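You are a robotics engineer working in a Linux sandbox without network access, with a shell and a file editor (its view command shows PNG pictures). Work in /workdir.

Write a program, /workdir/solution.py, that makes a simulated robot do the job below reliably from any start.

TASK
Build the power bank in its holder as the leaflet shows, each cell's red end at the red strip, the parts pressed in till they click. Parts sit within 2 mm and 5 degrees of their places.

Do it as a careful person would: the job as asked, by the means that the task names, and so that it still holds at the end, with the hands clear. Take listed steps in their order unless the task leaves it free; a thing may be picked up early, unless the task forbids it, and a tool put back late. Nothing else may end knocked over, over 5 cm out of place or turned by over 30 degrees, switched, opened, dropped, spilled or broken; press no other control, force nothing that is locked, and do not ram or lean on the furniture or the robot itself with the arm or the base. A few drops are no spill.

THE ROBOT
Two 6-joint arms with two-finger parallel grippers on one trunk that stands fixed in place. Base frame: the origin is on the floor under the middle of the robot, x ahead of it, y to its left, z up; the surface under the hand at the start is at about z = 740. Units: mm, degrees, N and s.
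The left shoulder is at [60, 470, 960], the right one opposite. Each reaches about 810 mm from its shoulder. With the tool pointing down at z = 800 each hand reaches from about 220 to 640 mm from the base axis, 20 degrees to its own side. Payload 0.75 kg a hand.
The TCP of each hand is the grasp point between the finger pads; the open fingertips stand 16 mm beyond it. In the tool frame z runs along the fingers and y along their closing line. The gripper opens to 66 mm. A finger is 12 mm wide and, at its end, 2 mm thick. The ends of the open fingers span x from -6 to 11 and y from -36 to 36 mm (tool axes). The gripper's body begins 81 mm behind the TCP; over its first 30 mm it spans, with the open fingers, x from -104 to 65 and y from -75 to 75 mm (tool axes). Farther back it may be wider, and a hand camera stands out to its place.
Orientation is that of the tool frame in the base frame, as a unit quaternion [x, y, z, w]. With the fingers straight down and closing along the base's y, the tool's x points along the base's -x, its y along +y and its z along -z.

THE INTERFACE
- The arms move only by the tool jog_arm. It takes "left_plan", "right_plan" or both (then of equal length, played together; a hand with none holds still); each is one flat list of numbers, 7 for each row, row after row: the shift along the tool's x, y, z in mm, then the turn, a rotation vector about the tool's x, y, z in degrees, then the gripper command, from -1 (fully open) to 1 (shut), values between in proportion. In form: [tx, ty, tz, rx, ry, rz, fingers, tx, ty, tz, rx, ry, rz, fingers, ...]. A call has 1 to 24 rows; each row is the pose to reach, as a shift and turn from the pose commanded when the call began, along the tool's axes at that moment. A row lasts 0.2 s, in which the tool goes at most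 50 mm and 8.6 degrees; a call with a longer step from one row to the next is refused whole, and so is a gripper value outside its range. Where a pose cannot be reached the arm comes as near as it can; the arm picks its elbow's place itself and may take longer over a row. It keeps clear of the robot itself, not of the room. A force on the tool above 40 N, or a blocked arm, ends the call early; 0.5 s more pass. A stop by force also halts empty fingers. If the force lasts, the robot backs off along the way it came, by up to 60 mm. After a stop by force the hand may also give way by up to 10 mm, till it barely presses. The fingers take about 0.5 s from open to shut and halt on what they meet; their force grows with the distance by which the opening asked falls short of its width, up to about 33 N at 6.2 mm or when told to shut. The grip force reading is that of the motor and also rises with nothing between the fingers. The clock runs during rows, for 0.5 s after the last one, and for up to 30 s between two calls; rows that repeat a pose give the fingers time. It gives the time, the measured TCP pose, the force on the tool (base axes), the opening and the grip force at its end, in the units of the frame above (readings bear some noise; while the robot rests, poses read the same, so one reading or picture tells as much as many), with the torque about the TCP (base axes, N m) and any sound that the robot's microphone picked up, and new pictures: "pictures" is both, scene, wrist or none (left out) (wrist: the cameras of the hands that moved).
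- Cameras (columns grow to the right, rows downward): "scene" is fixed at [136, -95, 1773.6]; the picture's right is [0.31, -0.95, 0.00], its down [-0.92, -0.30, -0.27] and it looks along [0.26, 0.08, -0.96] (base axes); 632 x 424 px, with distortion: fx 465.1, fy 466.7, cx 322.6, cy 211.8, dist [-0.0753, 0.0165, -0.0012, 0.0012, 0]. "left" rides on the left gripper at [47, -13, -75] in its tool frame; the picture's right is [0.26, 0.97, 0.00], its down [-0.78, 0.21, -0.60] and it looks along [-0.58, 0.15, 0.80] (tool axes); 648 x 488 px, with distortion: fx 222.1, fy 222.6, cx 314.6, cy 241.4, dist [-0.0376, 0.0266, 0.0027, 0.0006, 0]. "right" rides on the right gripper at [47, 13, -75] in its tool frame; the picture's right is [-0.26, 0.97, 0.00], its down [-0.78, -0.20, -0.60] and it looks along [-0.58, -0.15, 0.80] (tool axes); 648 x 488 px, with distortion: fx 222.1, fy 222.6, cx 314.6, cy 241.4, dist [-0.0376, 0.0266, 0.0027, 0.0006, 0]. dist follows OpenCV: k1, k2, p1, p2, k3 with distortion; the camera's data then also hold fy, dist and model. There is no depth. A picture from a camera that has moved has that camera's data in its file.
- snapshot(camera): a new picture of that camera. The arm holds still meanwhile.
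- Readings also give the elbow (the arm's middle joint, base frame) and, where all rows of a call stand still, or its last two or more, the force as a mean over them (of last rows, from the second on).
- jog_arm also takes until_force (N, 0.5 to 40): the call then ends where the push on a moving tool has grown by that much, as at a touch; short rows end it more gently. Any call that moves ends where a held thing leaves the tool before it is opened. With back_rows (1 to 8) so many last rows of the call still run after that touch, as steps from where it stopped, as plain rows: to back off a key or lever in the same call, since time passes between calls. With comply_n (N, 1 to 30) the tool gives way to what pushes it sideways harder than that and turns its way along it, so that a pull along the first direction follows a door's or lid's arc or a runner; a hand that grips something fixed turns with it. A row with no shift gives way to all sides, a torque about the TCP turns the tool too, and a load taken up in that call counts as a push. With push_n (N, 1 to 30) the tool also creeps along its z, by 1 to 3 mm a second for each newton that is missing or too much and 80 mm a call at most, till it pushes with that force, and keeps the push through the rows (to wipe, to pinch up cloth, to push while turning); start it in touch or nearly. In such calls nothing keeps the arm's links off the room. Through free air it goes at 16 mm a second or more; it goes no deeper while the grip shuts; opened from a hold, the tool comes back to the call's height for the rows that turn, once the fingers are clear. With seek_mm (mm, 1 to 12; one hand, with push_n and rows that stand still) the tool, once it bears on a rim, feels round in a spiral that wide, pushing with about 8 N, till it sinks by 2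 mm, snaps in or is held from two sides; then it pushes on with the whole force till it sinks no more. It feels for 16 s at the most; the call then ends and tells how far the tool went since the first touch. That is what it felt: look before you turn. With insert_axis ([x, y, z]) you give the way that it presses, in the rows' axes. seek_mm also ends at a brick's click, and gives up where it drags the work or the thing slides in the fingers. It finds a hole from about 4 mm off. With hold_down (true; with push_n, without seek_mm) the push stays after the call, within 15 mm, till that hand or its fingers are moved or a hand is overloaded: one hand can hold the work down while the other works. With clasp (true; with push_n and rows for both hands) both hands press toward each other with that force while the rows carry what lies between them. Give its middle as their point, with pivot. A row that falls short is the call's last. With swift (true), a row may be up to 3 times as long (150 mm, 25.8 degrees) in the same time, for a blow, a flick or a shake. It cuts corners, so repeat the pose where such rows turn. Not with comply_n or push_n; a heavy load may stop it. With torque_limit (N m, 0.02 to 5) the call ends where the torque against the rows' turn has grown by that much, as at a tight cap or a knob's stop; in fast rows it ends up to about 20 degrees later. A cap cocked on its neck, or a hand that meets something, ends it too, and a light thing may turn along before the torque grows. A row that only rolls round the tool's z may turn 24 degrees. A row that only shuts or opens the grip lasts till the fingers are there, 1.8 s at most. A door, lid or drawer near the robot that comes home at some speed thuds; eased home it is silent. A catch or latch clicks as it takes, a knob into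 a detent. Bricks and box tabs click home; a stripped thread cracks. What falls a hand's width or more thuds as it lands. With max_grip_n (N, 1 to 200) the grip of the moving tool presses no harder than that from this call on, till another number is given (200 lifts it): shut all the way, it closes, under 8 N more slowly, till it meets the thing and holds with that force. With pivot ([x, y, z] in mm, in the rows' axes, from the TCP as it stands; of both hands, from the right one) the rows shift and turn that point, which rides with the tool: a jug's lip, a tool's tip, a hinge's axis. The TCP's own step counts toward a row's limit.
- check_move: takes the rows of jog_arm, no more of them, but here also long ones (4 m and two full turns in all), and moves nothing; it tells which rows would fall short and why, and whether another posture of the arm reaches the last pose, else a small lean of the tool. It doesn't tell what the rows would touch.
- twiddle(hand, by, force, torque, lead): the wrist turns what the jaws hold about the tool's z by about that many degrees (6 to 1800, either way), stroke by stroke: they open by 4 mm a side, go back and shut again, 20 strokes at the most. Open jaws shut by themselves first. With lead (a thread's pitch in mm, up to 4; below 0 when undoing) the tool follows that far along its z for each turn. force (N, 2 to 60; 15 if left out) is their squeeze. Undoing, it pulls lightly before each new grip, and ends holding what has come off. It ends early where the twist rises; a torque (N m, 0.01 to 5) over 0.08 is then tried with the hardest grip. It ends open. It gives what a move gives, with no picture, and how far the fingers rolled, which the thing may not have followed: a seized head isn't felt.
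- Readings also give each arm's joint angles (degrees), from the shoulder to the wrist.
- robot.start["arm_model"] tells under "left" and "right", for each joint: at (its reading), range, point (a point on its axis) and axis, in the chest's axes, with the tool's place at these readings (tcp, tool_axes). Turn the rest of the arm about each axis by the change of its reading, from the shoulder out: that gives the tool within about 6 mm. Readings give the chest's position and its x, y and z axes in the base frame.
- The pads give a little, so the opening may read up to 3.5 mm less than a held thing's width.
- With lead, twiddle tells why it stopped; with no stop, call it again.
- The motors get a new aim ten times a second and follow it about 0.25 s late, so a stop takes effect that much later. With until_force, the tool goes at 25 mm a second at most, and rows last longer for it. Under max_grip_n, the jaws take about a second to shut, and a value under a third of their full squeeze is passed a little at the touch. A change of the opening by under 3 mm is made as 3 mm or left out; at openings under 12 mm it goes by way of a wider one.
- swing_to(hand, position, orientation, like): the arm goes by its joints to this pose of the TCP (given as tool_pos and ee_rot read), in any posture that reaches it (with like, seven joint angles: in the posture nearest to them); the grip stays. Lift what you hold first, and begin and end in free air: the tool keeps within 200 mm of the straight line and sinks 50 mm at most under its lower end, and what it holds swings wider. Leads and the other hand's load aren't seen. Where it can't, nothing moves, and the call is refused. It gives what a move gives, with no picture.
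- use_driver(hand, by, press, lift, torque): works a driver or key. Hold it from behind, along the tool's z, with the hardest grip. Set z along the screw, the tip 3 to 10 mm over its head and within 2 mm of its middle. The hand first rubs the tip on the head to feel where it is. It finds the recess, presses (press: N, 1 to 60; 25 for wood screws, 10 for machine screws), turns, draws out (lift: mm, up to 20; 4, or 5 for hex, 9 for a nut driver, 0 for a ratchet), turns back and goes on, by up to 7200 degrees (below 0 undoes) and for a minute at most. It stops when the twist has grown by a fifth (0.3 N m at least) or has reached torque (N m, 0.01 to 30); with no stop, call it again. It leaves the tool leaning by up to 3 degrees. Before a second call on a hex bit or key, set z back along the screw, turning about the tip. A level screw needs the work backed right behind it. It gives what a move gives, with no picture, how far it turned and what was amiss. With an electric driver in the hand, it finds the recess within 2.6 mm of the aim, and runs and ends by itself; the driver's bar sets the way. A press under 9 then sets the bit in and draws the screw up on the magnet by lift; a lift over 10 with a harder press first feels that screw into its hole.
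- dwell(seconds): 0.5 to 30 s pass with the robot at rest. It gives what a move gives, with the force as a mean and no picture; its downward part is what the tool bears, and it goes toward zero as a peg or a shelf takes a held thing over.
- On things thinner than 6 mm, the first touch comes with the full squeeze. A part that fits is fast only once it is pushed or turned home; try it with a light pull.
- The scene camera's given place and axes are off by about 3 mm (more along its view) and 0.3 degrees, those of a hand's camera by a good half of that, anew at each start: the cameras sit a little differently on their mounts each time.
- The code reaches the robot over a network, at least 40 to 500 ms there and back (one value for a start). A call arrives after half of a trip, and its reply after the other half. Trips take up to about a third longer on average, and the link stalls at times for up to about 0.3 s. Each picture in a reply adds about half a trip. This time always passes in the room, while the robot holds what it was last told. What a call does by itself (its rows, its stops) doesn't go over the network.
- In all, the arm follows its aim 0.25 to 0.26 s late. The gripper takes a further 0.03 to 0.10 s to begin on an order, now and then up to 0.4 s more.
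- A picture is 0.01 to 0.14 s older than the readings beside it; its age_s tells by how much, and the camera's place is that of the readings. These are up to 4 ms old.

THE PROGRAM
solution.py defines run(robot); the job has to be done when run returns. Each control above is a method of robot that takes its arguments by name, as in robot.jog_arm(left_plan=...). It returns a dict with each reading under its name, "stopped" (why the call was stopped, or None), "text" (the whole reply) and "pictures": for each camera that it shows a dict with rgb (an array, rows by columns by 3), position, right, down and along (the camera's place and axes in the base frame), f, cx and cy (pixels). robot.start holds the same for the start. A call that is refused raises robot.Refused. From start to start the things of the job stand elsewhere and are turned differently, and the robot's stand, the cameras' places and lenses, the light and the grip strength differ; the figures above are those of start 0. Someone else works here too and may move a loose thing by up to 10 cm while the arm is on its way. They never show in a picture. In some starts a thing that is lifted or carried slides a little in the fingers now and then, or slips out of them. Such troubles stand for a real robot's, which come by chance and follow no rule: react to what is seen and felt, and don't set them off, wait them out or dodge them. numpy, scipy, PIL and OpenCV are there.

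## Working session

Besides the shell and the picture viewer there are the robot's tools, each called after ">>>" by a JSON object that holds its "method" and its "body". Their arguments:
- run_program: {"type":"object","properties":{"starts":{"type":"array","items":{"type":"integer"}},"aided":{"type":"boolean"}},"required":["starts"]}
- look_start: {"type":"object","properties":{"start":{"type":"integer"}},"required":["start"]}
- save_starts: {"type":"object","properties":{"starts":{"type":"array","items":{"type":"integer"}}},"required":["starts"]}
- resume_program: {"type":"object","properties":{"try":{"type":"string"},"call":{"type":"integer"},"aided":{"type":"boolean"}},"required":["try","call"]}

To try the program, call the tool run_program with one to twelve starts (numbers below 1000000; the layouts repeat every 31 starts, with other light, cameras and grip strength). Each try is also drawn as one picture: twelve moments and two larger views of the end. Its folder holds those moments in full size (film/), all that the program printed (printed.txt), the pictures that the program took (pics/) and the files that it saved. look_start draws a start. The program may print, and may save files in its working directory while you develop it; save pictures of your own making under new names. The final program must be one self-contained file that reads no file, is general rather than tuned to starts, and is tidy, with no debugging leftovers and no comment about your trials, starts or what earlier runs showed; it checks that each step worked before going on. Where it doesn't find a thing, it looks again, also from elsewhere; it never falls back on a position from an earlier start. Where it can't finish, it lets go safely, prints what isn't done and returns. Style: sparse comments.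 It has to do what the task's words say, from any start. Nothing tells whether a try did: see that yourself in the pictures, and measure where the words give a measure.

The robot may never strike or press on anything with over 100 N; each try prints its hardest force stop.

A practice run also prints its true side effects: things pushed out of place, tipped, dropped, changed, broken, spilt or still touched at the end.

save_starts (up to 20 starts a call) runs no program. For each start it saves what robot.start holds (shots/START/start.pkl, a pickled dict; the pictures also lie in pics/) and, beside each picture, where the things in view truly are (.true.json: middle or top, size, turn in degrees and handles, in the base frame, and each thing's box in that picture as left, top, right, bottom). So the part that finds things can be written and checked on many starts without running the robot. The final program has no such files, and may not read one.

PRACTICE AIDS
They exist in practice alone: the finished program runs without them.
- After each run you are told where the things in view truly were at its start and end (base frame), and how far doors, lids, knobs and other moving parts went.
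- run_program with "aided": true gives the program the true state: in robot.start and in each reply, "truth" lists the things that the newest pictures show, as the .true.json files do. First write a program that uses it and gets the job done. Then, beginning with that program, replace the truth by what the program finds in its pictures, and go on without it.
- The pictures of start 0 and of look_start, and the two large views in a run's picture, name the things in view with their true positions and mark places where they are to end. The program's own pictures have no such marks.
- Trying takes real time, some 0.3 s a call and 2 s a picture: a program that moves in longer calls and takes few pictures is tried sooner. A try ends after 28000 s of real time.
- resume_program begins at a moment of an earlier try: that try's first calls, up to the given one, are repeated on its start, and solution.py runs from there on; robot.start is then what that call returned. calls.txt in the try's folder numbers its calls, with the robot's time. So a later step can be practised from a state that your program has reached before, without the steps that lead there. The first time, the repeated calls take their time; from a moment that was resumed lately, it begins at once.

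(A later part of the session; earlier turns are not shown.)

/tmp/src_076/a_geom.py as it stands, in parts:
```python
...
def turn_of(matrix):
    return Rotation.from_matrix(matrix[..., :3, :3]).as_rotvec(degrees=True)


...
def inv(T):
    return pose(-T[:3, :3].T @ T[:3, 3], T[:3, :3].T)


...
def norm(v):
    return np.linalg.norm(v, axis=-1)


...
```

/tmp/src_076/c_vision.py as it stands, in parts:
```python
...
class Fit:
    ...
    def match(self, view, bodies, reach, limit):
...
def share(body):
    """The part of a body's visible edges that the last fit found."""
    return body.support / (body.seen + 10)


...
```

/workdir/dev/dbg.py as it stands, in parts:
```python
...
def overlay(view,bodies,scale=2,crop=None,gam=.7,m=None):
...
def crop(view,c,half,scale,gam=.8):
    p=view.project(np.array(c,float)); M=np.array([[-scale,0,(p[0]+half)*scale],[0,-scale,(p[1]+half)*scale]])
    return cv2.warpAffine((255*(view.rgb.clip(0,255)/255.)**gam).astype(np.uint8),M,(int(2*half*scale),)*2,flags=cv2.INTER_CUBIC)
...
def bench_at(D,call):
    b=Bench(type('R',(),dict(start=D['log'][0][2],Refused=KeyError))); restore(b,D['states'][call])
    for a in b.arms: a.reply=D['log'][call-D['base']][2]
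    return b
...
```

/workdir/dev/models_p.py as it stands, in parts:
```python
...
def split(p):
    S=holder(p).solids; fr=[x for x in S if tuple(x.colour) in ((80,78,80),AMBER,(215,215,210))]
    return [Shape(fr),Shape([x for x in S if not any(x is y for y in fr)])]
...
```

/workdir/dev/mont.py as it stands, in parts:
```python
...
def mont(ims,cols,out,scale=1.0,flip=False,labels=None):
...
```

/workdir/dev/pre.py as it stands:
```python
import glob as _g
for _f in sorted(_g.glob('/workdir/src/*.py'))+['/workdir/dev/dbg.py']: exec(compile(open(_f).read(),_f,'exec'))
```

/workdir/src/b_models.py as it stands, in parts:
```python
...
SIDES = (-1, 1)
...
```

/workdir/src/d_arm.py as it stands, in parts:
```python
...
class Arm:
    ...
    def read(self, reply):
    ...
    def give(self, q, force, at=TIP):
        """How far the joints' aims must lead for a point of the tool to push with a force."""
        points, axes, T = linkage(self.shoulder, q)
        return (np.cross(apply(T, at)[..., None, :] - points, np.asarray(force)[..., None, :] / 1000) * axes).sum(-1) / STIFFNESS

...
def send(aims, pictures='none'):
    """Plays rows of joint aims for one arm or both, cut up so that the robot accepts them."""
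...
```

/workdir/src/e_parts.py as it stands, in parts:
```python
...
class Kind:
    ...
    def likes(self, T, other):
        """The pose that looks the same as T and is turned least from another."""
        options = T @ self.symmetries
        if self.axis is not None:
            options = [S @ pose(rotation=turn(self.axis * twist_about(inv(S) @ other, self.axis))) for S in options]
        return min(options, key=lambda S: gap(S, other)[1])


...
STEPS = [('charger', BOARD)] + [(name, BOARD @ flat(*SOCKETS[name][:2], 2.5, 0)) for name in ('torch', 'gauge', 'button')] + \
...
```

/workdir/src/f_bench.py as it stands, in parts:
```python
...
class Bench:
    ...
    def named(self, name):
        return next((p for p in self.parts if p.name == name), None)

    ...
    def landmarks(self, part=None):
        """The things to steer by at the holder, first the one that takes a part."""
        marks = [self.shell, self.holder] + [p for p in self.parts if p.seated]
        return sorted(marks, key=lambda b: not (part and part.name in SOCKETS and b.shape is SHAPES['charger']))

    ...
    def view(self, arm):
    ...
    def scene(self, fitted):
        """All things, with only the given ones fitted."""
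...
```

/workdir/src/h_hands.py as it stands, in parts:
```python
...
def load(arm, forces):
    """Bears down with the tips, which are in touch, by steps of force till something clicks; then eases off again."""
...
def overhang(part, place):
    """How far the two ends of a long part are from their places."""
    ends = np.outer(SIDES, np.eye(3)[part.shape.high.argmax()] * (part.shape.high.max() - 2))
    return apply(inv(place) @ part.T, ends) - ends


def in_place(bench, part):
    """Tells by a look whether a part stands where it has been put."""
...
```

```bash
cd /workdir && awk '$1>=34 && $1<=145' runs/078_start93/trace.txt | cut -c1-200 | grep -v STOCK; echo; awk '$1>=34 && $1<=118' runs/078_start116/trace.txt | cut -c1-200 | grep -v STOCK; cat src/b_models.py | sed -n 20,99p
```

```text
34  look [ 0.05  0.01 -1.  ] 226
35  look [ 0.04 -0.06 -1.  ] 121
35 EXAMINE charger True [ 424.8 -348.5  757.6] z[ 0.01 -0.02  1.  ] h7 true [ 424 -354  759] t0 y-84 755-763
35 PLAN charger pick:r/7@11 seat:r/8@11
36  refit [ 0.7 -0.   0.5] [-0.  0. -0.] sc 0.88 sh 0.77 [ 425.6 -348.5  758.2] z[ 0.01 -0.01  1.  ] h7 true [ 424 -354  759] t0 y-84 755-763
37  refit [-0.3  0.2 -0.5] [ 0. -0. -0.] sc 0.88 sh 0.74 [ 425.3 -348.3  757.6] z[ 0.   -0.02  1.  ] h7 true [ 424 -354  759] t0 y-84 755-763
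45  hold d [-0.2  0.   0.9] [ 0.2 -1.5  0.7] sh 0.56 op 11.8 true [ 422 -354  795] t0 y-84 791-799
45  picked
45 PLAN charger seat:r/10@11
46  hold d [0.2 0.1 0.1] [-0.1  0.5  0. ] sh 0.64 op 11.8 true [ 481 -153  788] t2 y-90 783-793
46  bearing True [-0.1 -0.   0.1] sh 0.72 rel [-4.3  3.2 24.8] [-0.1  0.3 -0. ] sh 0.63 true [ 481 -153  788] t2 y-90 783-793
47  bearing True [0.1 0.1 0.2] sh 0.74 rel [ 1.8 -2.   9.2] [-0.  -0.6  0. ] sh 0.64 true [ 487 -158  773] t2 y-90 768-778
51  bearing True [ 0.  -0.1  0.4] sh 0.67 rel [ 0.1 -2.3  3.6] [-0.6 -0.1  0.1] sh 0.59 true [ 485 -159  767] t3 y-90 762-772
55  load False 1 [-0.4 -0.4 -0.3] [7.1, 5.9, 9.6] 
56  bearing True [-0.4  0.1 -0.5] sh 0.71 rel [-0.2  0.1 -0.9] [-0.  -0.  -0.1] sh 0.47 true [ 485 -156  763] t2 y-90 758-768
56  touch [-0.1 -0.2  0. ] ends [-0.1 -0.1 -0. ] [-0.1 -0.3  0. ] true [ 485 -156  763] t2 y-90 758-768
63 WEDGED 7 12.7
66 SETBACK in touch something is between the fingers
71  look [ 0.09  0.06 -0.99] 121
71 EXAMINE charger False [ 482.6 -149.2  762.3] z[-0.  0.  1.] h1 true [ 456 -151  783] t9 y-24 775-790
72  look [ 0.34  0.3  -0.89] 191
73  look [ 0.04 -0.22 -0.98] 190
75  look [ 0.19 -0.37 -0.91] 226
76  look [ 0.06 -0.01 -1.  ] 230
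77  look [-0.11 -0.02 -0.99] 229
78  look [ 0.05 -0.03 -1.  ] 231
80  look [ 0.05  0.07 -1.  ] 228
81  look [ 0.04 -0.04 -1.  ] 230
82  look [ 0.05 -0.02 -1.  ] 231
83  look [ 0.06 -0.01 -1.  ] 226
85  look [ 0.55  0.01 -0.84] 232
86  look [ 0.37  0.06 -0.93] 227
88  look [ 0.5  -0.05 -0.86] 231
89  look [ 0.37 -0.02 -0.93] 229
91  look [ 0.52 -0.   -0.86] 231
92  look [ 0.53  0.03 -0.85] 228
93  look [ 0.51  0.02 -0.86] 229
94  look [ 0.53  0.06 -0.85] 230
96  look [ 0.51  0.1  -0.85] 230
97  look [ 0.27  0.43 -0.86] 222
98  look [ 0.07  0.29 -0.95] 235
99  look [ 0.06  0.17 -0.98] 227
101  look [ 0.04  0.51 -0.86] 230
102  look [-0.01  0.55 -0.83] 229
103  look [-0.02  0.51 -0.86] 232
104  look [ 0.04  0.52 -0.85] 229
106  look [ 0.08 -0.01 -1.  ] 127
106 EXAMINE charger True [ 618.4 -327.   741.6] z[ 0.01 -0.    1.  ] h112 true [ 617 -337  744] t0 y21 740-748
106 PLAN charger pick:r/7@11 seat:r/8@11
107  refit [0.3 0.3 0.5] [-1.  1. -0.] sc 0.88 sh 0.73 [ 618.8 -326.7  742.1] z[0.02 0.   1.  ] h112 true [ 617 -337  744] t0 y21 740-748
108  refit [-0.2 -0.5 -0.3] [-0. -0.  0.] sc 0.88 sh 0.70 [ 618.6 -327.2  741.8] z[0.02 0.01 1.  ] h112 true [ 617 -337  744] t0 y21 740-748
117  hold d [-1.8 -0.2 -0.1] [ 0.7 -3.3  0. ] sh 0.59 op 11.8 true [ 620 -337  779] t0 y21 775-783
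117  picked
117 PLAN charger seat:r/5@11
119  hold d [-0.1  0.1  0.5] [-0.3  2.2 -0.3] sh 0.62 op 11.8 true [ 482 -157  785] t2 y-90 780-790
119  bearing True [-0.9  0.3 -0.3] sh 0.77 rel [-2.3 -0.7 21.6] [ 2.3  0.1 -0. ] sh 0.63 true [ 482 -157  785] t2 y-90 780-790
120  bearing True [-0.1 -0.3 -0.1] sh 0.84 rel [ 0.3 -0.9  9.5] [0.2 0.2 0. ] sh 0.60 true [ 485 -157  773] t0 y-90 769-777
124  bearing True [ 0.1 -0.7  0.1] sh 0.82 rel [-0.3 -1.4  4.2] [ 0.1  0.3 -0.1] sh 0.59 true [ 485 -157  768] t0 y-90 764-772
130  load False 1 [ 0.2 -0.2 -0.1] [-5.7, -3.3, 9.6] 
131  bearing True [-0.1  0.1  0.5] sh 0.79 rel [ 0.1 -0.5  0.1] [ 0.4  0.7 -0. ] sh 0.62 true [ 485 -156  763] t0 y-90 759-767
131  touch [ 0.1 -0.5  0.1] ends [ 0.2 -0.4  0.5] [ 0.1 -0.5 -0.3] true [ 485 -156  763] t0 y-90 759-767
135  bearing True [0.5 0.7 0.3] sh 0.87 
142  load True 1 [-0.4 -0.4 -1.2] [5.9, 4.1, 16.2] 
144  pressed home charger True
144 DONE charger
145  look [ 0.2   0.05 -0.98] 132

34  look [ 0.05  0.02 -1.  ] 227
35  look [ 0.05 -0.   -1.  ] 123
35 EXAMINE charger True [ 569.8 -287.8  759.4] z[-0.   -0.01  1.  ] h14 true [ 563 -295  759] t0 y-77 755-763
35 PLAN charger pick:r/8@11 seat:r/8@11
37  refit [ 1.4 -0.1  0.6] [ 1. -1.  0.] sc 0.87 sh 0.79 [ 571.3 -287.9  760.1] z[-0.01 -0.03  1.  ] h14 true [ 563 -295  759] t0 y-77 755-763
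38  refit [-0.6 -0.2 -0.4] [-0.  0. -0.] sc 0.92 sh 0.77 [ 570.7 -288.1  759.6] z[-0.01 -0.02  1.  ] h14 true [ 563 -295  759] t0 y-77 755-763
47  hold d [ 0.2 -0.   0. ] [-0.6 -0.6 -0.2] sh 0.74 op 11.7 true [ 560 -296  792] t0 y-77 788-796
47  picked
47 PLAN charger seat:r/9@11
48  hold d [-0.1 -0.1  0.1] [ 0.2 -0.9  0. ] sh 0.73 op 11.7 true [ 484 -106  786] t1 y-90 781-790
48  bearing True [-0.5  0.5 -0.7] sh 0.77 rel [-1.1  0.2 22.4] [-0.7  0.2  0.1] sh 0.73 true [ 484 -106  786] t1 y-90 781-790
49  bearing True [0.1 0.2 0. ] sh 0.81 rel [1.3 0.4 9.9] [-0.1 -0.2 -0.2] sh 0.74 true [ 486 -106  773] t1 y-90 769-777
53  bearing True [-0. -0. -0.] sh 0.80 rel [0.9 0.3 4.3] [-0.2 -0.2 -0. ] sh 0.73 true [ 486 -106  768] t1 y-90 764-772
59  load False 1 [ 0.2 -0.  -0. ] [1.6, 0.5, 8.2] 
60  bearing True [-0.4 -0.5  0. ] sh 0.74 rel [-0.1  0.2  0. ] [0.1 0.2 0.1] sh 0.71 true [ 485 -106  763] t1 y-90 759-768
60  touch [-0.1  0.2  0. ] ends [-0.1  0.1  0.1] [-0.1  0.2 -0. ] true [ 485 -106  763] t1 y-90 759-768
64 SETBACK in touch something is between the fingers
69  look [ 0.04  0.06 -1.  ] 119
69 EXAMINE charger True [ 469.5 -114.7  777.3] z[-0.16 -0.12  0.98] h-5 true [ 464 -121  778] t12 y-95 767-788
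69 PLAN charger pick:r/18@11 seat:r/8@11
71  refit [5.9 3.2 1.7] [-1. -0.  4.] sc 0.02 sh 0.12 [ 475.3 -111.6  779. ] z[-0.16 -0.12  0.98] h-1 true [ 424 -138  747] t15 y-140 740-755
71 SETBACK in pick the charger is not where it was
76  look [ 0.08  0.04 -1.  ] 120
76 EXAMINE charger True [ 429.4 -131.6  746.4] z[-0.13 -0.14  0.98] h-49 true [ 424 -138  747] t15 y-140 740-755
76 PLAN charger pick:r/19@11 seat:r/8@11
78  refit [-0.1 -0.3  0.8] [ 1. -3. -0.] sc 0.77 sh 0.63 [ 429.3 -131.9  747.2] z[-0.18 -0.16  0.97] h-49 true [ 424 -138  747] t15 y-140 740-755
79  refit [ 0.  -0.5 -0.1] [-0.  0.  0.] sc 0.69 sh 0.60 [ 429.3 -132.4  747. ] z[-0.18 -0.16  0.97] h-49 true [ 424 -138  747] t15 y-140 740-755
85  hold d [-0.3  0.1  0. ] [ 0.2 -0.3 -0.1] sh 0.50 op 11.7 true [ 422 -138  780] t13 y-140 773-787
85  picked
85 PLAN charger seat:r/8@11
86  hold d [ 0.1 -0.1  0.2] [ 0.9 -0.4  0.3] sh 0.45 op 11.7 true [ 483 -108  786] t1 y-90 781-790
86  bearing True [ 0.3  0.9 -0.7] sh 0.65 rel [-1.3 -1.  22.3] [ 0.3 -0.7 -0.7] sh 0.46 true [ 483 -108  786] t1 y-90 781-790
87  bearing True [-0.4 -0.2  0.2] sh 0.68 rel [-1.5 -0.9  9.7] [0.4 0.2 0.2] sh 0.47 true [ 483 -107  773] t1 y-90 768-777
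91  bearing True [ 0.2  0.1 -0. ] sh 0.70 rel [0.1 1.1 5.1] [-0.6  0.1  0.2] sh 0.51 true [ 485 -105  768] t2 y-90 764-773
97  load False 1 [ 0.9  0.1 -0.1] [-0.8, -1.6, 9.3] 
98  bearing True [-0.7 -0.5 -0.2] sh 0.70 rel [0.4 0.3 0.3] [-0.1 -0.4  0. ] sh 0.54 true [ 486 -106  763] t1 y-90 759-768
98  touch [0.4 0.3 0.3] ends [0.4 0.3 0.1] [0.4 0.4 0.6] true [ 486 -106  763] t1 y-90 759-768
102  bearing True [ 0.  -0.2  0.5] sh 0.64 
110  load True 2 [ 0.2 -0.4 -1.1] [-0.8, -1.2, 22.1] 
112  pressed home charger True
112 DONE charger
113  look [-0.11  0.02 -0.99] 132
114  look [-0.24 -0.07 -0.97] 123
117  look [ 0.41 -0.29 -0.87] 125
117 EXAMINE torch True [ 309.9 -210.3  745. ] z[-0.7   0.72  0.  ] h55 true [ 304 -215  745] t90 y-137 740-750
117 PLAN torch pick:r/36@-1 rest:r/54@-1 pick:r/12@0 seat:r/12@0
117 SETBACK in pick a pose is out of reach
    for a in SIDES:
        s.append(box(-40, 40, a * 92.8, a * 96.1, 15.5, 20.8, AMBER))
        for b in SIDES:
            s += [prism(circle(a * 42.8, b * 103.35, 3.2, 12), 4.9, 5, WHITE), box(a * 40, a * 43.5, b * 46, b * 96.1, 15.5, 20.8, AMBER)]
    return Shape(s)


def shell_shape():
    outline = rounded(38.8, 91.7, 4.5)
    s = [prism(outline, 15.5, FLOOR, BLACK), box(-30.3, 30.3, SLOT - 1.8, SLOT + 1.8, FLOOR, FLOOR + 0.1, INK)]
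    for a in SIDES:
        s += [prism([p for p in outline if a * p[0] > 35.6] + [(a * 35.56, b * 91.3) for b in SIDES], FLOOR, 25.2, BLACK),
              prism([(b * x, a * y) for b in SIDES for x, y in ((35.56, 88.5), (35.56, 91.3), (34.3, 91.7))], FLOOR, 25.2, BLACK),
              box(a * 35.56, a * 36.5, -86.4, 86.4, 25.2, 27.6, BLACK), box(-33.7, 33.7, a * 88.5, a * 89.2, 25.2, 27.6, BLACK),
              box(-35.56, 35.56, SLOT + a * 1.8, SLOT + a * 4.4, FLOOR, 26.2, BLACK),
              box(a * 30.3, a * 35.56, SLOT - 1.8, SLOT + 1.8, FLOOR, 26.2, BLACK),
              box(a * 33.2, a * 34.7, POCKET - 16.8, POCKET + 16.4, FLOOR, 19.9, BLACK)]
        s += [box(a * 15, a * 33.2, POCKET - 0.2 + b * 15.15, POCKET - 0.2 + b * 16.6, FLOOR, 19.9, BLACK) for b in SIDES]
    for y in BAYS:
        s += [box(20.35, 27.35, y - 1, y + 1, FLOOR, FLOOR + 0.05, RED), box(22.85, 24.85, y - 3.5, y + 3.5, FLOOR, FLOOR + 0.06, RED),
              box(-24.75, -23, y - 3.55, y + 3.55, FLOOR, FLOOR + 0.05, PALE), box(-32.6, 32.6, y + 9.5, y + 12.5, FLOOR, 26.2, BLACK)]
    return Shape(s)


def charger_shape():
    s = [box(-32.85, 32.85, -14.8, 14.8, 0, 2.5, GREEN), box(-28.65, -21.25, -11.55, -4.15, 2.5, 5.5, CHIP)]
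    s += [box(a * 4.72, a * 17.07, -14.2, -0.68, 2.5, 7.7, STEEL) for a in SIDES]
    return Shape(s + [wall for socket in SOCKETS.values() for wall in rim(*socket, 1.22, 2.5, 4.2, CREAM)])


def guard_shape():
    return Shape([box(-30, 30, -1.4, 1.4, 0, 17, BLUE)] +
                 [box(x - 2.55, x + 2.55, -1.5, 1.5, 10.6, 15.5, CHIP) for x in (-18, -9, 9, 18)] +
                 [box(x - 1.1, x + 1.1, -1.5, 1.5, 1.6, 5.6, GOLD) for x in range(-12, 13, 6)])


def strip_shape(colour):
    """On white the contacts look darker or lighter with the light, so they are left out there."""
    return Shape([box(-65, 65, -1, 1, 0, 17, colour)] +
                 [prism(circle(x, 9, 4.5, 12), -1.2, 1.2, STEEL, pose(rotation=turn(X * 90))) for x in range(-55, 56, 22) if colour != WHITE])


def cell_shape():
    return Shape([prism(circle(0, 0, radius, n), a, b, colour, SIDEWAYS) for radius, n, a, b, colour in (
        (9, 24, -32.4, 24.6, MINT), (9, 24, 24.6, 32, RED), (7.4, 16, -32.5, -32.4, MIRROR), (7, 16, 32, 32.1, PALE))])


def lid_shape():
    return Shape([prism(rounded(39, 92, 5.3), 0, 13, STEEL), prism(circle(-25.1, -63.9, 5, 16), 13, 13.1, ORANGE),
                  prism(circle(26.3, -75, 4.1, 16), 13, 13.1, WHITE), box(-13, 13, -69.3, -57.5, 13, 13.1, INK)])


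def tray_shape(half_x, blocks):
    """A tray with its rails and stands, each given by its middle, half size and top."""
    return Shape([prism(rounded(half_x - 0.3, 84.7, 7), 0, 6, PALE)] +
                 [box(x - a, x + a, y - b, y + b, 6, top, PALE, True) for x, y, a, b, top in blocks])


def finger_shape(side):
    """One finger in the tool's frame when the gripper is shut."""
    def section(z, x0, x1, y0, y1):
        return [(x, side * y, z) for x in (x0, x1) for y in (y0, y1)]
    middle, knee = section(-38, -21.75, 18.5, 5.45, 25.55), section(-58, -27, 27, 7.6, 37.6)
    return Shape([Solid(section(16, -2.2, 7.7, 0, 1.9) + middle, INK),
                  Solid(middle + section(-49, -27, 27, 6.8, 36.8) + knee, INK, True),
                  Solid(section(-58, -19, 19, 7.6, 40) + section(-85, -19, 19, 9, 40), INK, True)], 2.5)


SHAPES = {'holder': holder_shape(), 'shell': shell_shape(), 'charger': charger_shape(), 'guard': guard_shape(), 'cell': cell_shape(), 'lid': lid_shape(),
          'long tray': tray_shape(150, [(x, y + s * 8, 23, 1.3, 9) for x in (-104, -6) for y in (-54, 0, 54) for s in SIDES] +
                                  [(x + s * 3.2, y, 2, 5, 12) for x in (72, 118) for y in (-44, 44) for s in SIDES]),
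          'short tray': tray_shape(100, [(73.5 + s * 3.8, y, 2, 5, 12) for y in (16, 55.5) for s in SIDES] +
                                   [(0, 54, 10.5, 4.3, 11), (-60, -25, 4, 4.8, 11), (-66, 45, 3, 3, 11), (46, -48, 24, 10, 15)]),
          'red strip': strip_shape(RED), 'white strip': strip_shape(WHITE),
          'gauge': Shape([box(-13, 13, -5.4, 5.4, 0, 16, WHITE), box(-12.2, 12.2, -4.9, 4.9, 16, 16.1, INK)]),
          'torch': Shape([box(-5, 5, -5.95, 5.95, 0, 13.75, YELLOW), prism(circle(0, 0, 4, 16), 13.75, 14, MIRROR)]),
          'button': Shape([Solid([(*c, z) for r, z in ((4, 0), (4.5, 0.5), (4.5, 16.5), (4, 17)) for c in circle(0, 0, r)], ORANGE)])}
FINGERS = [finger_shape(side) for side in SIDES]
PALM = Shape([box(-40, 40, -75, 75, -150, -81, INK, True), box(-104, 0, -28, 28, -140, -81, INK, True),
              box(30, 65, -32, 32, -110, -68, INK, True), box(-40, 40, -45, 45, -235, -150, INK, True)], 12)
```

```bash
cd /workdir && cat /tmp/l.py /tmp/c.py; python /tmp/l.py 078_start93 right 54-68; python /tmp/l.py 078_start116 right 58-66; python /tmp/l.py 078_start116 right 96-103; grep -n SOCKETS src/b_models.py | head -2
```

```text
exec(open('/workdir/dev/pre.py').read())
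# l.py run side a-b ...
D=load(sys.argv[1]); s=sys.argv[2]
for rng in sys.argv[3:]:
    a,b=map(int,rng.split('-'))
    for c in range(a,b+1):
        n,k,r=D['log'][c-D['base']]
        if s+'_tool_pos' not in r: continue
        A=bench_at(D,c).arms[s=='right']
        print(c,n[:4],len(k.get(s+'_plan',[]))//7,A.tip.round(1),turn_of(A.tool@inv(pose(rotation=DOWN))).round(1),'F',r[s+'_wrist_force'],'op',r[s+'_opening'],r[s+'_grip_force'],r.get('heard') or '',(r['stopped'] or '')[:40])
    print()
exec(open('/workdir/dev/pre.py').read())
# c.py run name calls [half scale] : crops round the believed place of a part, with its likeness map
D=load(sys.argv[1]); name=sys.argv[2]; ims=[]; lab=[]; half=int(sys.argv[4]) if len(sys.argv)>4 else 50; sc=float(sys.argv[5]) if len(sys.argv)>5 else 3; L=[]
for c in map(int,sys.argv[3].split(',')):
    while not D['log'][c-D['base']][2].get('pictures'): c-=1
    b=bench_at(D,c); r=D['log'][c-D['base']][2]; p=next((p for p in b.parts if p.name==name and not p.seated),globals().get("p"))
    for A in b.arms:
        if A.side in r['pictures']:
            A.reply=r; b.other(A).reply=r; v=b.view(A); b.scene([]); v.cover(b.things(p)); ims.append(crop(v,p.middle,half,sc)); lab.append(c)
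            v.rgb=np.repeat(v.likeness(p.kind.marks.colours[0])[...,None]*255,3,2); L.append(crop(v,p.middle,half,sc,1))
mont(ims+L,len(ims),'/tmp/v.png',labels=lab*2)
54 jog_ 3 [ 494.4 -156.5  763.1] [-6.5  7.3 91.2] F [7.1, 5.9, 9.6] op 11.8 33.2  
55 jog_ 2 [ 494.1 -156.8  763.3] [-6.5  7.5 91.2] F [2.4, 1.3, 4.2] op 11.8 32.8  
57 jog_ 3 [ 491.8 -156.4  762.5] [-6.4  7.9 91.2] F [-3.7, -2.3, 3.6] op 15.0 0.1  
58 jog_ 3 [ 492.8 -157.1  762.2] [-6.6  7.8 91.2] F [0.3, 0.4, 5.2] op 12.0 33.5  
59 jog_ 3 [ 492.9 -157.3  761.7] [-6.7  7.8 91.2] F [-1.5, -0.4, 3.6] op 12.7 2.6  
60 jog_ 3 [ 493.  -157.6  761.6] [-6.7  7.8 91.2] F [2.7, 2.3, 3.6] op 12.0 28.4  
61 jog_ 3 [ 492.5 -158.   761.5] [-6.6  8.  91.1] F [-8.5, -6.6, 2.1] op 12.9 0.5  
62 jog_ 3 [ 492.8 -158.   761.5] [-6.7  8.  91.2] F [-1.3, -1.2, 3.4] op 12.0 27.1  
63 jog_ 3 [ 492.6 -157.5  761.4] [-6.6  7.9 91.2] F [-7.8, -5.5, 2.5] op 12.7 0.9  
64 jog_ 8 [ 492.5 -158.1  778.3] [-6.6  8.5 90.9] F [-1.2, -1.3, -5.5] op 12.7 0.9  
65 swin 0 [ 493.5 -157.5  778.5] [-6.7  8.2 91. ] F [5.7, 3.9, -0.9] op 12.7 0.9  
66 jog_ 7 [ 482.9 -148.5  770.9] [-6.3  8.4 90.6] F [0.9, -0.8, 2.7] op 12.0 30.3  
67 swin 0 [ 482.9 -148.5  770.9] [-6.3  8.4 90.6] F [0.9, 0.1, 3.5] op 12.0 30.5  
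68 jog_ 8 [ 482.9 -147.4  807.6] [-6.1  8.9 90.4] F [-2.8, -1.9, -4.5] op 16.0 0.1  

58 jog_ 3 [ 501.7 -105.5  762.6] [  7.3   8.2 -89.4] F [1.6, 0.5, 8.2] op 11.7 33.2  
59 jog_ 2 [ 501.7 -105.4  762.6] [  7.3   8.3 -89.5] F [-6.0, -3.5, 5.0] op 11.7 32.8  
61 jog_ 3 [ 499.9 -105.7  761.7] [  7.    8.4 -89.3] F [-0.7, -0.5, 5.1] op 16.4 0.0  
62 jog_ 8 [ 498.1 -106.3  778.6] [  6.5   8.6 -89.3] F [0.0, -0.6, -6.9] op 16.9 0.0  
63 swin 0 [ 499.5 -106.   779.1] [  6.9   8.4 -89.4] F [7.1, 5.6, -0.7] op 16.9 0.1  
64 jog_ 7 [491.7 -96.8 772.1] [  7.3   8.3 -89.7] F [5.3, 2.3, 3.8] op 11.7 32.9  
65 swin 0 [491.7 -96.8 772.1] [  7.3   8.3 -89.7] F [5.3, 3.0, 3.5] op 11.7 32.8  
66 jog_ 8 [489.5 -97.3 809.1] [  6.9   8.4 -89.7] F [-1.5, -2.1, -6.5] op 15.9 0.0  

96 jog_ 3 [ 502.4 -105.5  764.4] [ 6.8 -5.4 90.7] F [-0.8, -1.6, 9.3] op 11.7 33.4  
97 jog_ 2 [ 502.3 -105.5  764.4] [ 6.9 -5.2 90.7] F [-5.0, -5.0, 5.0] op 11.7 32.5  
99 jog_ 3 [ 503.  -105.1  763.9] [ 6.6 -5.8 90.8] F [2.4, 2.1, 3.5] op 16.9 0.1  
100 jog_ 8 [ 501.6 -104.8  780.2] [ 6.9 -5.3 91. ] F [4.1, 3.6, -4.4] op 16.9 0.2  
101 swin 0 [ 502.3 -103.9  780.7] [ 7.  -5.7 90.9] F [1.8, 1.7, -0.1] op 16.9 0.0  
102 jog_ 7 [491.6 -96.3 772.1] [ 7.1 -6.2 90.6] F [10.7, 8.0, -1.3] op 0.0 26.2  
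103 jog_ 6 [489.6 -95.7 765.4] [ 7.2 -5.5 90.8] F [-13.1, -11.5, 1.4] op 0.0 25.9  

14:SOCKETS = {'torch': (26.0, -3.83, 5.3, 6.3), 'gauge': (0.0, 7.6, 13.3, 5.75), 'button': (-24.85, 7.09, 4.8, 4.8)}
47:    return Shape(s + [wall for socket in SOCKETS.values() for wall in rim(*socket, 1.22, 2.5, 4.2, CREAM)])
```

```bash
cd /workdir && ./e <<'EOF'
sub(H,'''def let_go(arm, room=8):''','''def ease(arm, part):
    """Takes the push off the fingers at the charger, where one would sink in beside the torch's socket and stick."""
    if part.name == 'charger':
        send({arm: [arm.aim + arm.give(arm.q, 2.5 * Z)] * 2})


def let_go(arm, room=8):''')
sub(H,'''    arm.held, arm.hold, arm.width = part, off @ inv(step.grip), step.width
''','''    ease(arm, part)
    arm.held, arm.hold, arm.width = part, off @ inv(step.grip), step.width
''')
sub(H,'''    let_go(arm, 8 if kind.thin else 4)
''','''    ease(arm, part)
    let_go(arm, 8 if kind.thin else 4)
''')
sub(E,"(10.9, -7.5, 4.4)","(10.9, -7.5, 4.8)")
EOF
awk '$1>=414 && $1<=545' runs/078_start111/trace.txt | cut -c1-200 | grep -v "STOCK\|bearing"
cat > /tmp/ip.py <<'EOF'
exec(open('/workdir/dev/pre.py').read())
ims=[]
for spec in sys.argv[2:]:
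    run,call=spec.split(':'); call=int(call); D=load(run); b=bench_at(D,call); r=D['log'][call-D['base']][2]
    part=b.named(sys.argv[1]); arm=next(a for a in b.arms if a.side in r['pictures'])
    part.seated=False
    for a in b.arms: a.reply=dict(r,t=0)
    v=b.view(arm); b.look=lambda *a:v
    oh=overhang
    def overhang(p,pl):
        o=oh(p,pl); print(o.round(1),turn_of(inv(pl)@p.T).round(1)); ims.append(overlay(v,b.scene(b.landmarks()+[p]),3,(p.middle,1000,420))); return o
    print(spec,in_place(b,part),share(part)); overhang=oh
cv2.imwrite('/tmp/v.png',np.vstack(ims)[...,::-1])
EOF
rm -f /tmp/v.png; python /tmp/ip.py 'white strip' 078_start111:461 078_start111:498 078_start111:542
```

```text
414  look [ 0.64 -0.09 -0.76] 132
414  in place red strip True 0.89 true [ 569 -114  767] t4 y-90 758-775
414 DONE red strip
416  look [ 0.67 -0.   -0.75] 136
416 EXAMINE white strip True [594.9  95.1 754.3] z[0. 0. 1.] h90 true [591  96 755] t4 y-90 746-763
416 PLAN white strip pick:l/32@-56 pass:l/32@-56 seat:r/16@0
417  refit [-0.9 -0.3  0.3] [-0.  0.  0.] sc 0.96 sh 0.93 [594.1  94.8 754.6] z[0. 0. 1.] h-90 true [591  96 755] t4 y-90 746-763
418  refit [ 0.2 -0.1  0.1] [-0.  0.  0.] sc 1.00 sh 0.96 [594.3  94.7 754.7] z[0. 0. 1.] h-90 true [591  96 755] t4 y-90 746-763
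423  hold d [-0.  -0.1 -0. ] [-0.7  0.  -0.5] sh 0.83 op 0.9 true [594  96 790] t0 y-90 782-799
423  picked
423 PLAN white strip pass:l/32@-56 seat:r/16@0
425  refit [-0.1  0.2 -0.1] [ 0.  0. -0.] sc 0.87 sh 0.82 [430.3 -70.5 858.7] z[-0.  0.  1.] h-90 true [428 -69 859] t1 y-90 851-868
426  refit [-0.2 -0.   0. ] [-0. -0.  0.] sc 0.88 sh 0.84 [430.1 -70.5 858.7] z[-0.  0.  1.] h-90 true [428 -69 860] t1 y-90 851-868
434  hold d [ 0.  -0.1 -0. ] [0.5 0.1 0.1] sh 0.75 op 0.9 true [427 -67 864] t0 y-90 855-873
434  picked
434 PLAN white strip seat:r/16@-0
435  hold d [ 0.   0.1 -0. ] [-0.  0.  0.] sh 0.90 op 0.9 true [ 501 -114  800] t1 y-90 791-808
438  hold d [-0.1  0.3 -2.6] [-0.2 -0.4 -0.1] sh 0.91 op 0.9 true [ 502 -114  800] t1 y-90 791-809
451  load False 1 [-0.1  0.1 -0.9] [-1.1, -1.9, 6.7] 
453  touch [-1.7 -0.2  1.2] ends [-1.8 -0.2  1.8] [-1.6 -0.2  0.6] true [ 500 -114  768] t1 y-90 759-777
455  load False 1 [ 0.7 -0.1  0.1] [-3.9, -4.4, 12.5] 
461  look [-0.24  0.14 -0.96] 128
461  in place white strip False 0.84 true [ 500 -114  767] t0 y-90 758-775
461 SETBACK in seat the white strip is not in its place
467  look [ 0.66 -0.04 -0.75] 137
467 EXAMINE white strip True [ 502.4 -114.6  766.4] z[-0.  0.  1.] h-90 true [ 500 -114  767] t0 y-90 758-775
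467 PLAN white strip pick:r/8@0 seat:r/8@0
469  refit [-0.3 -0.3 -0.1] [-0. -0. -0.] sc 0.96 sh 0.97 [ 502.2 -114.9  766.3] z[0. 0. 1.] h90 true [ 500 -114  767] t0 y-90 758-775
470  refit [-0.1 -0.   0. ] [-0.  0. -0.] sc 0.98 sh 0.99 [ 502.  -114.9  766.3] z[0. 0. 1.] h90 true [ 500 -114  767] t0 y-90 758-775
474  hold d [-0.   0.1 -0. ] [ 0.2  0.  -0.1] sh 0.92 op 0.9 true [ 501 -115  799] t0 y-90 790-808
474  picked
474 PLAN white strip seat:r/8@0
476  hold d [-0.  0. -0.] [0. 0. 0.] sh 0.76 op 0.9 true [ 499 -115  798] t1 y90 789-807
476  hold d [-0.  0. -0.] [-0.1  0.  -0. ] sh 0.95 op 0.9 true [ 499 -115  798] t1 y90 789-807
490  load False 1 [ 0.1 -0.9 -1.7] [-4.3, -2.0, 5.1] 
491  touch [-0.4  1.3  1.5] ends [-1.1  1.3  1.5] [0.3 1.3 1.6] true [ 500 -112  771] t4 y90 758-784
493  load False 1 [ 0.  -1.8 -4.8] [-0.3, 0.0, 12.8] 
498  look [-0.22 -0.01 -0.97] 128
498  in place white strip False 0.78 true [ 500 -114  767] t0 y90 758-775
498 SETBACK in seat the white strip is not in its place
504  look [ 0.66 -0.03 -0.75] 136
504 EXAMINE white strip True [ 502.3 -115.4  766.3] z[-0.  0.  1.] h-90 true [ 500 -114  767] t0 y90 758-775
504 PLAN white strip pick:r/8@-30 seat:r/8@-30
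505  refit [ 0.2 -0.  -0.1] [-0.  0. -0.] sc 0.88 sh 0.81 [ 502.5 -115.4  766.2] z[0. 0. 1.] h90 true [ 500 -114  767] t0 y90 758-775
506  refit [-0.2  0.   0. ] [ 0. -0. -0.] sc 0.85 sh 0.78 [ 502.3 -115.4  766.2] z[0. 0. 1.] h90 true [ 500 -114  767] t0 y90 758-775
510  hold d [-0.   0.1  0. ] [ 0.7 -0.   0.1] sh 0.92 op 0.9 true [ 500 -115  798] t0 y90 790-807
510  picked
510 PLAN white strip seat:r/8@-30
511  hold d [ 0.  -0.5 -0. ] [ 4.8 -0.   0.7] sh 0.97 op 0.9 true [ 500 -116  795] t1 y90 786-804
515  hold d [-0.8  0.2 -1.2] [-0.3 -0.5 -0.2] sh 0.88 op 0.9 true [ 499 -115  797] t1 y90 788-806
531  load False 1 [ 0.4 -1.1 -1.8] [1.4, 2.6, 5.0] 
533  touch [-1.1  0.7  0. ] ends [-1.2  0.7  0.6] [-1.1  0.7 -0.6] true [ 500 -115  767] t5 y90 758-775
535  load False 1 [ 0.1 -0.2 -0.2] [-4.9, -2.1, 10.1] 
542  look [-0.24  0.14 -0.96] 132
542  in place white strip True 0.92 true [ 500 -115  767] t5 y90 758-775
542 DONE white strip
543  look [ 0.1 -0.  -1. ] 123
543 EXAMINE cell True [448.7  36.9 752.5] z[-0.    0.04  1.  ] h-87 true [447  38 755] t6 y-177 745-765
543 PLAN cell pick:r/22@24 rest:r/24@24 pick:r/8@0 seat:r/4@0
544  refit [-1.2  1.  -1.1] [3. 0. 0.] sc 1.24 sh 0.94 [447.5  37.9 751.4] z[-0.   -0.01  1.  ] h-87 true [447  38 755] t6 y-177 745-765
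545  refit [ 0.4 -0.6  0.7] [-0. -0.  0.] sc 1.28 sh 0.96 [447.9  37.3 752.1] z[-0. -0.  1.] h-87 true [447  38 755] t6 y-177 745-765
[[-0.1 -2.5  0. ]
 [-0.1 -2.2 -0.2]] [-7.   0.1  0.1]
078_start111:461 False 0.8393194706994329
[[-0.2 -2.4 -0.6]
 [-0.2 -2.5  0.3]] [-8.1 -0.4 -0.1]
078_start111:498 False 0.78046875
[[-0.1  0.2 -0.7]
 [-0.1  0.1 -0.8]] [-2.   0.  -0.1]
078_start111:542 True 0.9079965606190885
```

View /tmp/v.png

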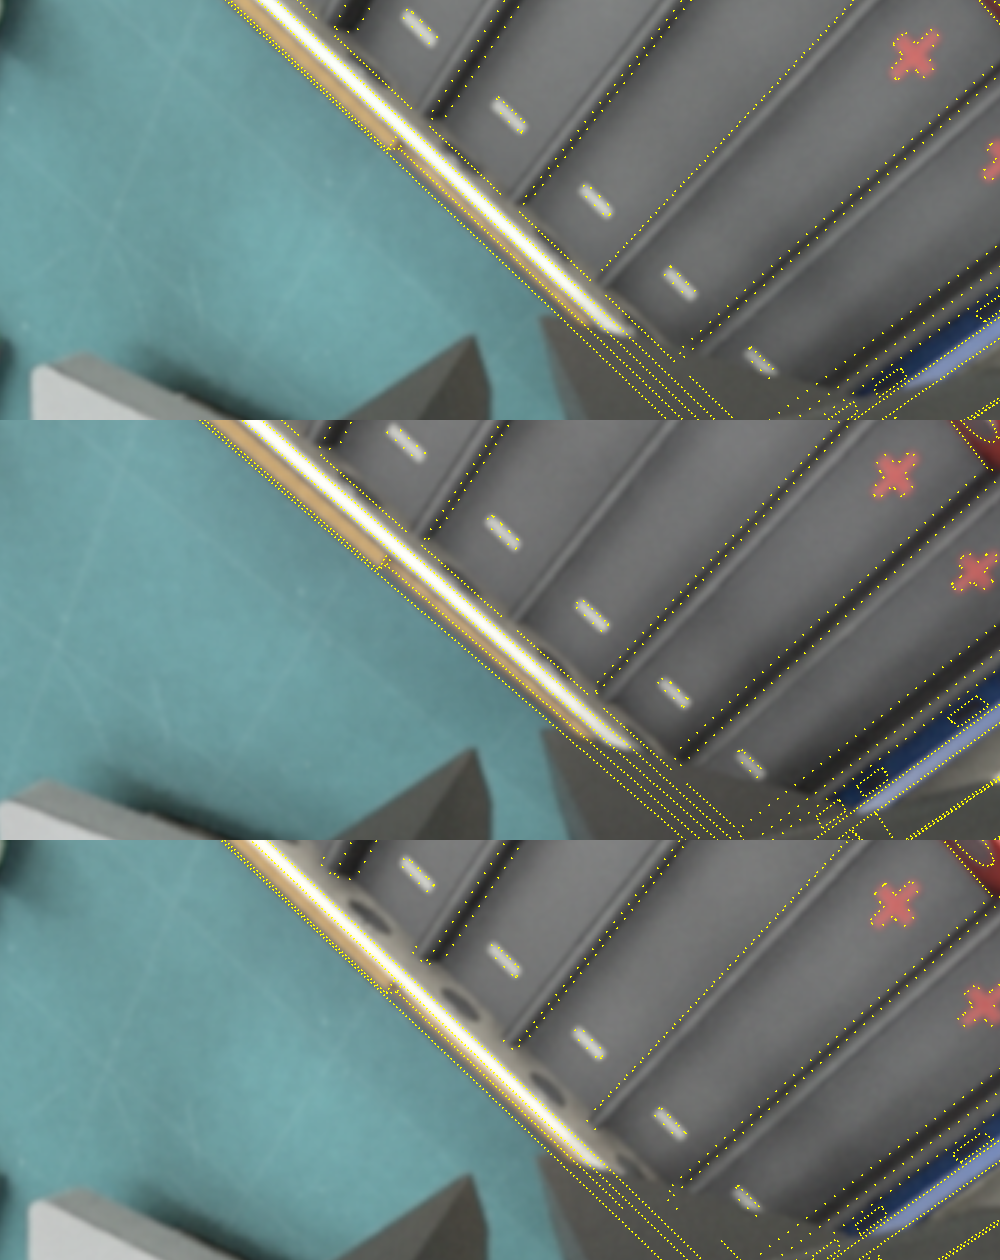

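```bash
cd /workdir && ./e <<'EOF'
sub(H,'''    ends = np.outer(SIDES, np.eye(3)[part.shape.high.argmax()] * (part.shape.high.max() - 2))
''','''    ends = np.outer(SIDES, np.eye(3)[part.shape.high.argmax()] * (part.shape.high.max() - 2)) + 12 * Z * part.kind.thin
''')
EOF
cat > /tmp/ip2.py <<'EOF'
exec(open('/workdir/dev/pre.py').read())
import re
oh=overhang
for d in sorted(sum([_g.glob('/workdir/runs/'+a) for a in sys.argv[1:]],[])):
    run=d.split('/')[-1]
    if not os.path.exists(d+'/trace.txt') or not os.path.exists(d+'/states.pkl'): continue
    D=load(run)
    for l in open(d+'/trace.txt').read().splitlines():
        m=re.match(r'(\d+)  in place (guard|red strip|white strip) (\w+) (.*)',l)
        if not m: continue
        call=int(m[1]); b=bench_at(D,call); r=D['log'][call-D['base']][2]
        part=b.named(m[2]); arm=next(a for a in b.arms if a.side in r['pictures']); part.seated=False
        part.T=part.kind.likes(next(b.shell.T@p for n,p in STEPS if n==m[2]),part.T)
        for a in b.arms: a.reply=dict(r,t=0)
        v=b.view(arm); b.look=lambda *a:v; O=[]
        def overhang(p,pl): O.append(oh(p,pl)); return O[-1]
        res=in_place(b,part); print(run,call,m[2][:5],m[3],res,'%.1f %.2f'%(norm(O[0]).max(),share(part)),m[4][-22:])
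EOF
python /tmp/ip2.py '078*' '076*' '075*' '074*'
```

```text
075_start27 420 guard True True 0.5 0.81  767] t0 y-180 758-775
075_start27 462 red s True True 0.6 0.96 4 767] t0 y-90 758-775
075_start27 502 white True True 1.0 0.85 3 767] t0 y-90 758-775
075_start28 313 guard True True 1.4 0.80 -85 767] t0 y0 758-775
075_start28 355 red s True True 1.0 0.90 4 767] t0 y-90 758-775
075_start28 394 white True True 0.6 0.92 4 767] t0 y-90 758-775
075_start29 236 guard True True 0.7 0.76 -85 767] t0 y0 758-775
075_start29 277 red s True True 1.1 0.92 4 767] t0 y-90 758-775
075_start29 319 white True True 1.0 0.80 3 767] t6 y-90 758-775
075_start30 480 guard True True 0.8 0.83  767] t0 y-180 758-775
075_start30 519 red s True True 1.2 0.91 6 767] t5 y-90 758-775
075_start30 554 white True True 1.0 0.92 6 767] t6 y-90 758-775
075_start7 321 guard True True 1.2 0.69 5 767] t0 y180 758-775
075_start7 387 red s True True 1.0 0.90 5 767] t0 y-90 758-775
075_start7 426 white True True 1.4 0.91 4 767] t0 y-90 758-775
076_start57 251 guard True True 0.6 0.69  767] t0 y-180 758-775
076_start57 292 red s True True 1.5 0.93 7 767] t0 y-90 758-775
076_start57 321 white True True 0.5 0.96 7 767] t0 y-90 758-775
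076_start62 312 guard True True 0.5 0.72 35  767] t0 y0 758-775
076_start62 367 red s True True 0.6 0.91 5 767] t0 y-90 758-775
076_start65 266 guard True True 0.3 0.81  767] t1 y-180 758-775
076_start65 324 red s True True 0.8 0.93 5 767] t0 y-90 758-775
076_start65 359 white True True 0.4 0.82 4 767] t0 y-90 758-775
076_start68 334 guard True True 0.8 0.76  767] t0 y-180 758-775
076_start68 394 red s True True 1.2 0.92 5 767] t0 y-90 758-775
076_start68 450 white True True 0.8 0.73 5 767] t0 y-90 758-775
078_start111 356 guard True True 1.5 0.79  767] t0 y-180 758-775
078_start111 414 red s True True 1.1 0.89   767] t4 y-90 758-775
078_start111 461 white False True 1.0 0.84   767] t0 y-90 758-775
078_start111 498 white False True 1.1 0.78 4  767] t0 y90 758-775
078_start111 542 white True True 0.9 0.91 5  767] t5 y90 758-775
078_start112 468 guard True True 0.8 0.79  767] t0 y-180 758-775
078_start112 513 red s True True 1.5 0.90 4 767] t0 y-90 758-775
078_start112 555 white True True 0.8 0.95 4 767] t6 y-90 758-775
078_start115 373 guard True True 0.7 0.74 5 767] t0 y180 758-775
078_start115 412 red s True True 2.0 0.88 6 767] t0 y-90 758-775
078_start115 453 white True True 1.2 0.78 7 767] t0 y-90 758-775
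078_start116 378 guard True True 1.0 0.82 5 767] t0 y180 758-775
078_start116 417 red s True True 0.6 0.93 4 767] t0 y-90 758-775
078_start116 453 white True True 0.6 0.61 4 767] t0 y-90 758-775
078_start93 409 guard True True 1.1 0.67 35  767] t0 y0 758-775
078_start93 465 red s True True 0.7 0.94 5 767] t0 y-90 758-775
078_start93 520 white True True 1.3 0.96 4 767] t6 y-90 758-775
078_start95 277 guard True True 0.5 0.71  767] t0 y-180 758-775
078_start95 333 red s True True 1.8 0.93 6 767] t0 y-90 758-775
078_start95 371 white True True 0.7 0.94 5 767] t0 y-90 758-775
```

```bash
cd /workdir && for d in runs/06[6-9]* runs/07*; do [ -f $d/trace.txt ] && grep -q "DONE button" $d/trace.txt && echo -n "$(basename $d):$(grep -c 'button does not go in' $d/trace.txt) "; done; echo; awk '$1>=219 && $1<=433' runs/078_start112/trace.txt | cut -c1-170 | grep -v "STOCK\|bearing\|look\|refit\|picked"
```

```text
066_start10:1 066_start7:3 066_start8:1 066_start9:1 067_start14:1 067_start21:0 067_start24:0 067_start9:1 070_start11:1 070_start12:1 070_start13:1 070_start15:0 070_start16:1 070_start4:0 071_start17:0 071_start18:1 071_start20:1 071_start22:1 071_start23:1 071_start25:1 075_start27:1 075_start28:1 075_start29:0 075_start30:2 075_start7:1 076_start57:0 076_start62:1 076_start65:0 076_start68:1 078_start111:1 078_start112:2 078_start115:1 078_start116:1 078_start93:1 078_start95:0 
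219 DONE gauge
220 EXAMINE button True [ 596.8 -178.9  744.5] z[ 0.96 -0.29  0.  ] h73 true [ 603 -180  744] t90 y73 739-750
220 PLAN button pick:r/36@0 seat:r/54@0
226  hold d [-0.3 -0.2 -0.2] [ 0.  0. -0.] sh 0.75 op 7.6 true [ 604 -178  775] t90 y73 770-780
226 PLAN button seat:r/54@0
228  hold d [-0.3 -0.  -0.1] [ 0. -0. -0.] sh 0.86 op 7.6 true [ 509 -101  794] t180 y-11 786-803
237  load False 1 [0.7 0.6 0.1] [-8.9, -4.7, 11.0] 
238  touch [1.8 1.  1.7] ends [1.8 0.9 1.8] [1.8 1.  1.7] true [ 512 -101  771] t180 y-11 763-780
249  load False 1 [ 0.1  0.3 -0.1] [-9.5, -5.2, 9.9] 
250  touch [1.9 0.5 2. ] ends [1.9 0.5 2. ] [1.9 0.5 2. ] true [ 512 -101  771] t180 y-11 763-780
255  load False 4 [ 1.1  1.6 -3.1] [-2.0, -2.5, 34.3] stopped in row 3 (right hand): the force on the tool passed its limit at 43 N (the readings are from after the stop)
266  load False 1 [0.2 0.2 0. ] [-11.4, -5.4, 10.1] 
267  touch [ 9.   3.8 15.1] ends [ 9.   3.8 15.2] [ 9.   3.8 15. ] true [519 -98 785] t177 y-11 776-794
278  load False 1 [-1.1  1.4 -1. ] [-8.1, -3.3, 5.7] 
279  touch [0.8 1.4 3.6] ends [0.8 1.4 3.6] [0.8 1.4 3.6] true [ 510 -101  773] t179 y-11 765-782
287  load False 1 [ 1.4  0.3 -1.5] [-3.7, -1.6, 6.2] 
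288  touch [3.6 2.  2.4] ends [3.6 1.9 2.5] [3.6 2.  2.4] true [ 514 -100  772] t179 y-11 763-780
299  load False 1 [-0.5  1.3 -1. ] [-4.9, -2.4, 6.2] 
300  touch [1.6 1.  3.3] ends [1.6 1.  3.3] [1.6 1.1 3.3] true [ 511 -102  772] t180 y-11 764-781
306  load False 5 [-2.   1.4 -1.2] [-5.7, -5.9, 39.6] 
307 SETBACK in seat the button does not go in
310 PLAN button rest:r/54@0 pick:r/12@0 seat:r/12@0
314 SET DOWN
315 EXAMINE button True [ 352.1 -316.1  748.5] z[0. 0. 1.] h180 true [ 360 -316  748] t180 y-11 740-757
315 PLAN button pick:r/12@0 seat:r/12@0
322  hold d [ 0.1 -0.1  0. ] [-0.  0. -0.] sh 0.73 op 7.6 true [ 359 -318  783] t180 y-10 774-791
322 PLAN button seat:r/12@-0
324  hold d [ 0.  -0.1  0. ] [-0.  0.  0.] sh 0.77 op 7.6 true [ 511 -100  798] t179 y-128 790-807
331  load False 1 [-0.3 -0.3 -3.2] [-10.0, -8.5, 4.2] 
332  touch [0.6 0.6 0. ] ends [ 0.5  0.5 -0. ] [0.6 0.6 0. ] true [510 -99 769] t179 y-129 760-777
338  load False 5 [-0.3  0.2 -1.1] [4.6, 3.4, 29.7] 
349  load False 1 [-0.5 -0.5 -0.3] [-8.5, -6.5, 6.6] 
350  touch [2.7 1.3 1.6] ends [2.7 1.2 1.7] [2.7 1.3 1.6] true [513 -99 771] t179 y-128 763-780
358  load False 1 [-0. -0.  0.] [-0.8, -0.4, 8.2] 
359  touch [0.8 0.2 0. ] ends [0.8 0.2 0. ] [ 0.8  0.2 -0. ] true [ 511 -100  768] t179 y-128 760-777
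365  load False 5 [-0.9 -0.6 -0.6] [3.2, 3.3, 30.8] 
372  load False 1 [-1.6  0.  -1.7] [-8.1, -5.7, 6.4] 
373  touch [-0.   0.1  0. ] ends [-0.   0.1  0. ] [-0.   0.1 -0. ] true [ 509 -100  768] t179 y-128 760-777
379  load False 5 [ 0.3 -0.3 -0.6] [15.5, 12.2, 30.3] 
380 SETBACK in seat the button does not go in
383 PLAN button rest:r/12@0 pick:r/54@0 rest:r/36@0 pick:r/48@0 seat:r/42@0
388 PLAN button pick:r/54@0 rest:r/36@0 pick:r/48@0 seat:r/42@0
398  hold d [-0.1 -0.2 -0. ] [-0. -0. -0.] sh 0.75 op 7.6 true [377 -41 816] t179 y-30 807-824
398 PLAN button rest:r/36@-0 pick:r/48@0 seat:r/42@0
404 PLAN button pick:r/48@0 seat:r/42@0
416  hold d [-0.1 -0.  -0. ] [-0. -0. -0.] sh 0.51 op 7.6 true [368 -37 813] t89 y-130 807-818
416 PLAN button seat:r/42@0
417  hold d [ 0.2 -0.   0.1] [-0.  0.  0.] sh 0.88 op 7.6 true [ 509 -101  793] t1 y-98 785-802
425  load False 1 [ 0.1  0.  -1. ] [-7.4, -3.5, 8.1] 
426  touch [0.3 0.  0. ] ends [0.3 0.  0. ] [ 0.3  0.  -0. ] true [ 510 -100  769] t2 y-99 761-778
428  load True 1 [ 0.7  0.5 -1.2] [-7.5, -4.9, 12.8] 
432 DONE button
433 EXAMINE guard True [ 567.7 -237.7  753.7] z[0. 0. 1.] h79 true [ 574 -238  754] t0 y-101 746-763
433 PLAN guard pick:r/16@0 seat:r/16@0
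```

```bash
cd /workdir && cat > /tmp/bt.py <<'EOF'
exec(open('/workdir/dev/pre.py').read())
ims=[];lab=[]
for spec in sys.argv[1:]:
    run,calls=spec.split(':'); D=load(run)
    for c in map(int,calls.split(',')):
        while not D['log'][c-D['base']][2].get('pictures'): c-=1
        b=bench_at(D,c); r=D['log'][c-D['base']][2]; b.scene([]); p=b.named('button'); t=[x for x in r['truth'] if x['name']=='power button']
        for A in b.arms:
            if A.side in r['pictures']:
                for a in b.arms: a.reply=dict(r,t=0)
                v=b.view(A); ims.append(crop(v,p.middle,28,5,1)); lab.append('%d t%d y%d'%(c,t[0]['tilt'],t[0]['yaw']) if t else c)
mont(ims,5,'/tmp/v.png',labels=lab)
EOF
rm -f /tmp/v.png; python /tmp/bt.py 078_start112:220,221,222,226,228,315,317,318,322,324,390,392,405,406,416,417,419,426,399,400
```

```text
(no output)
```

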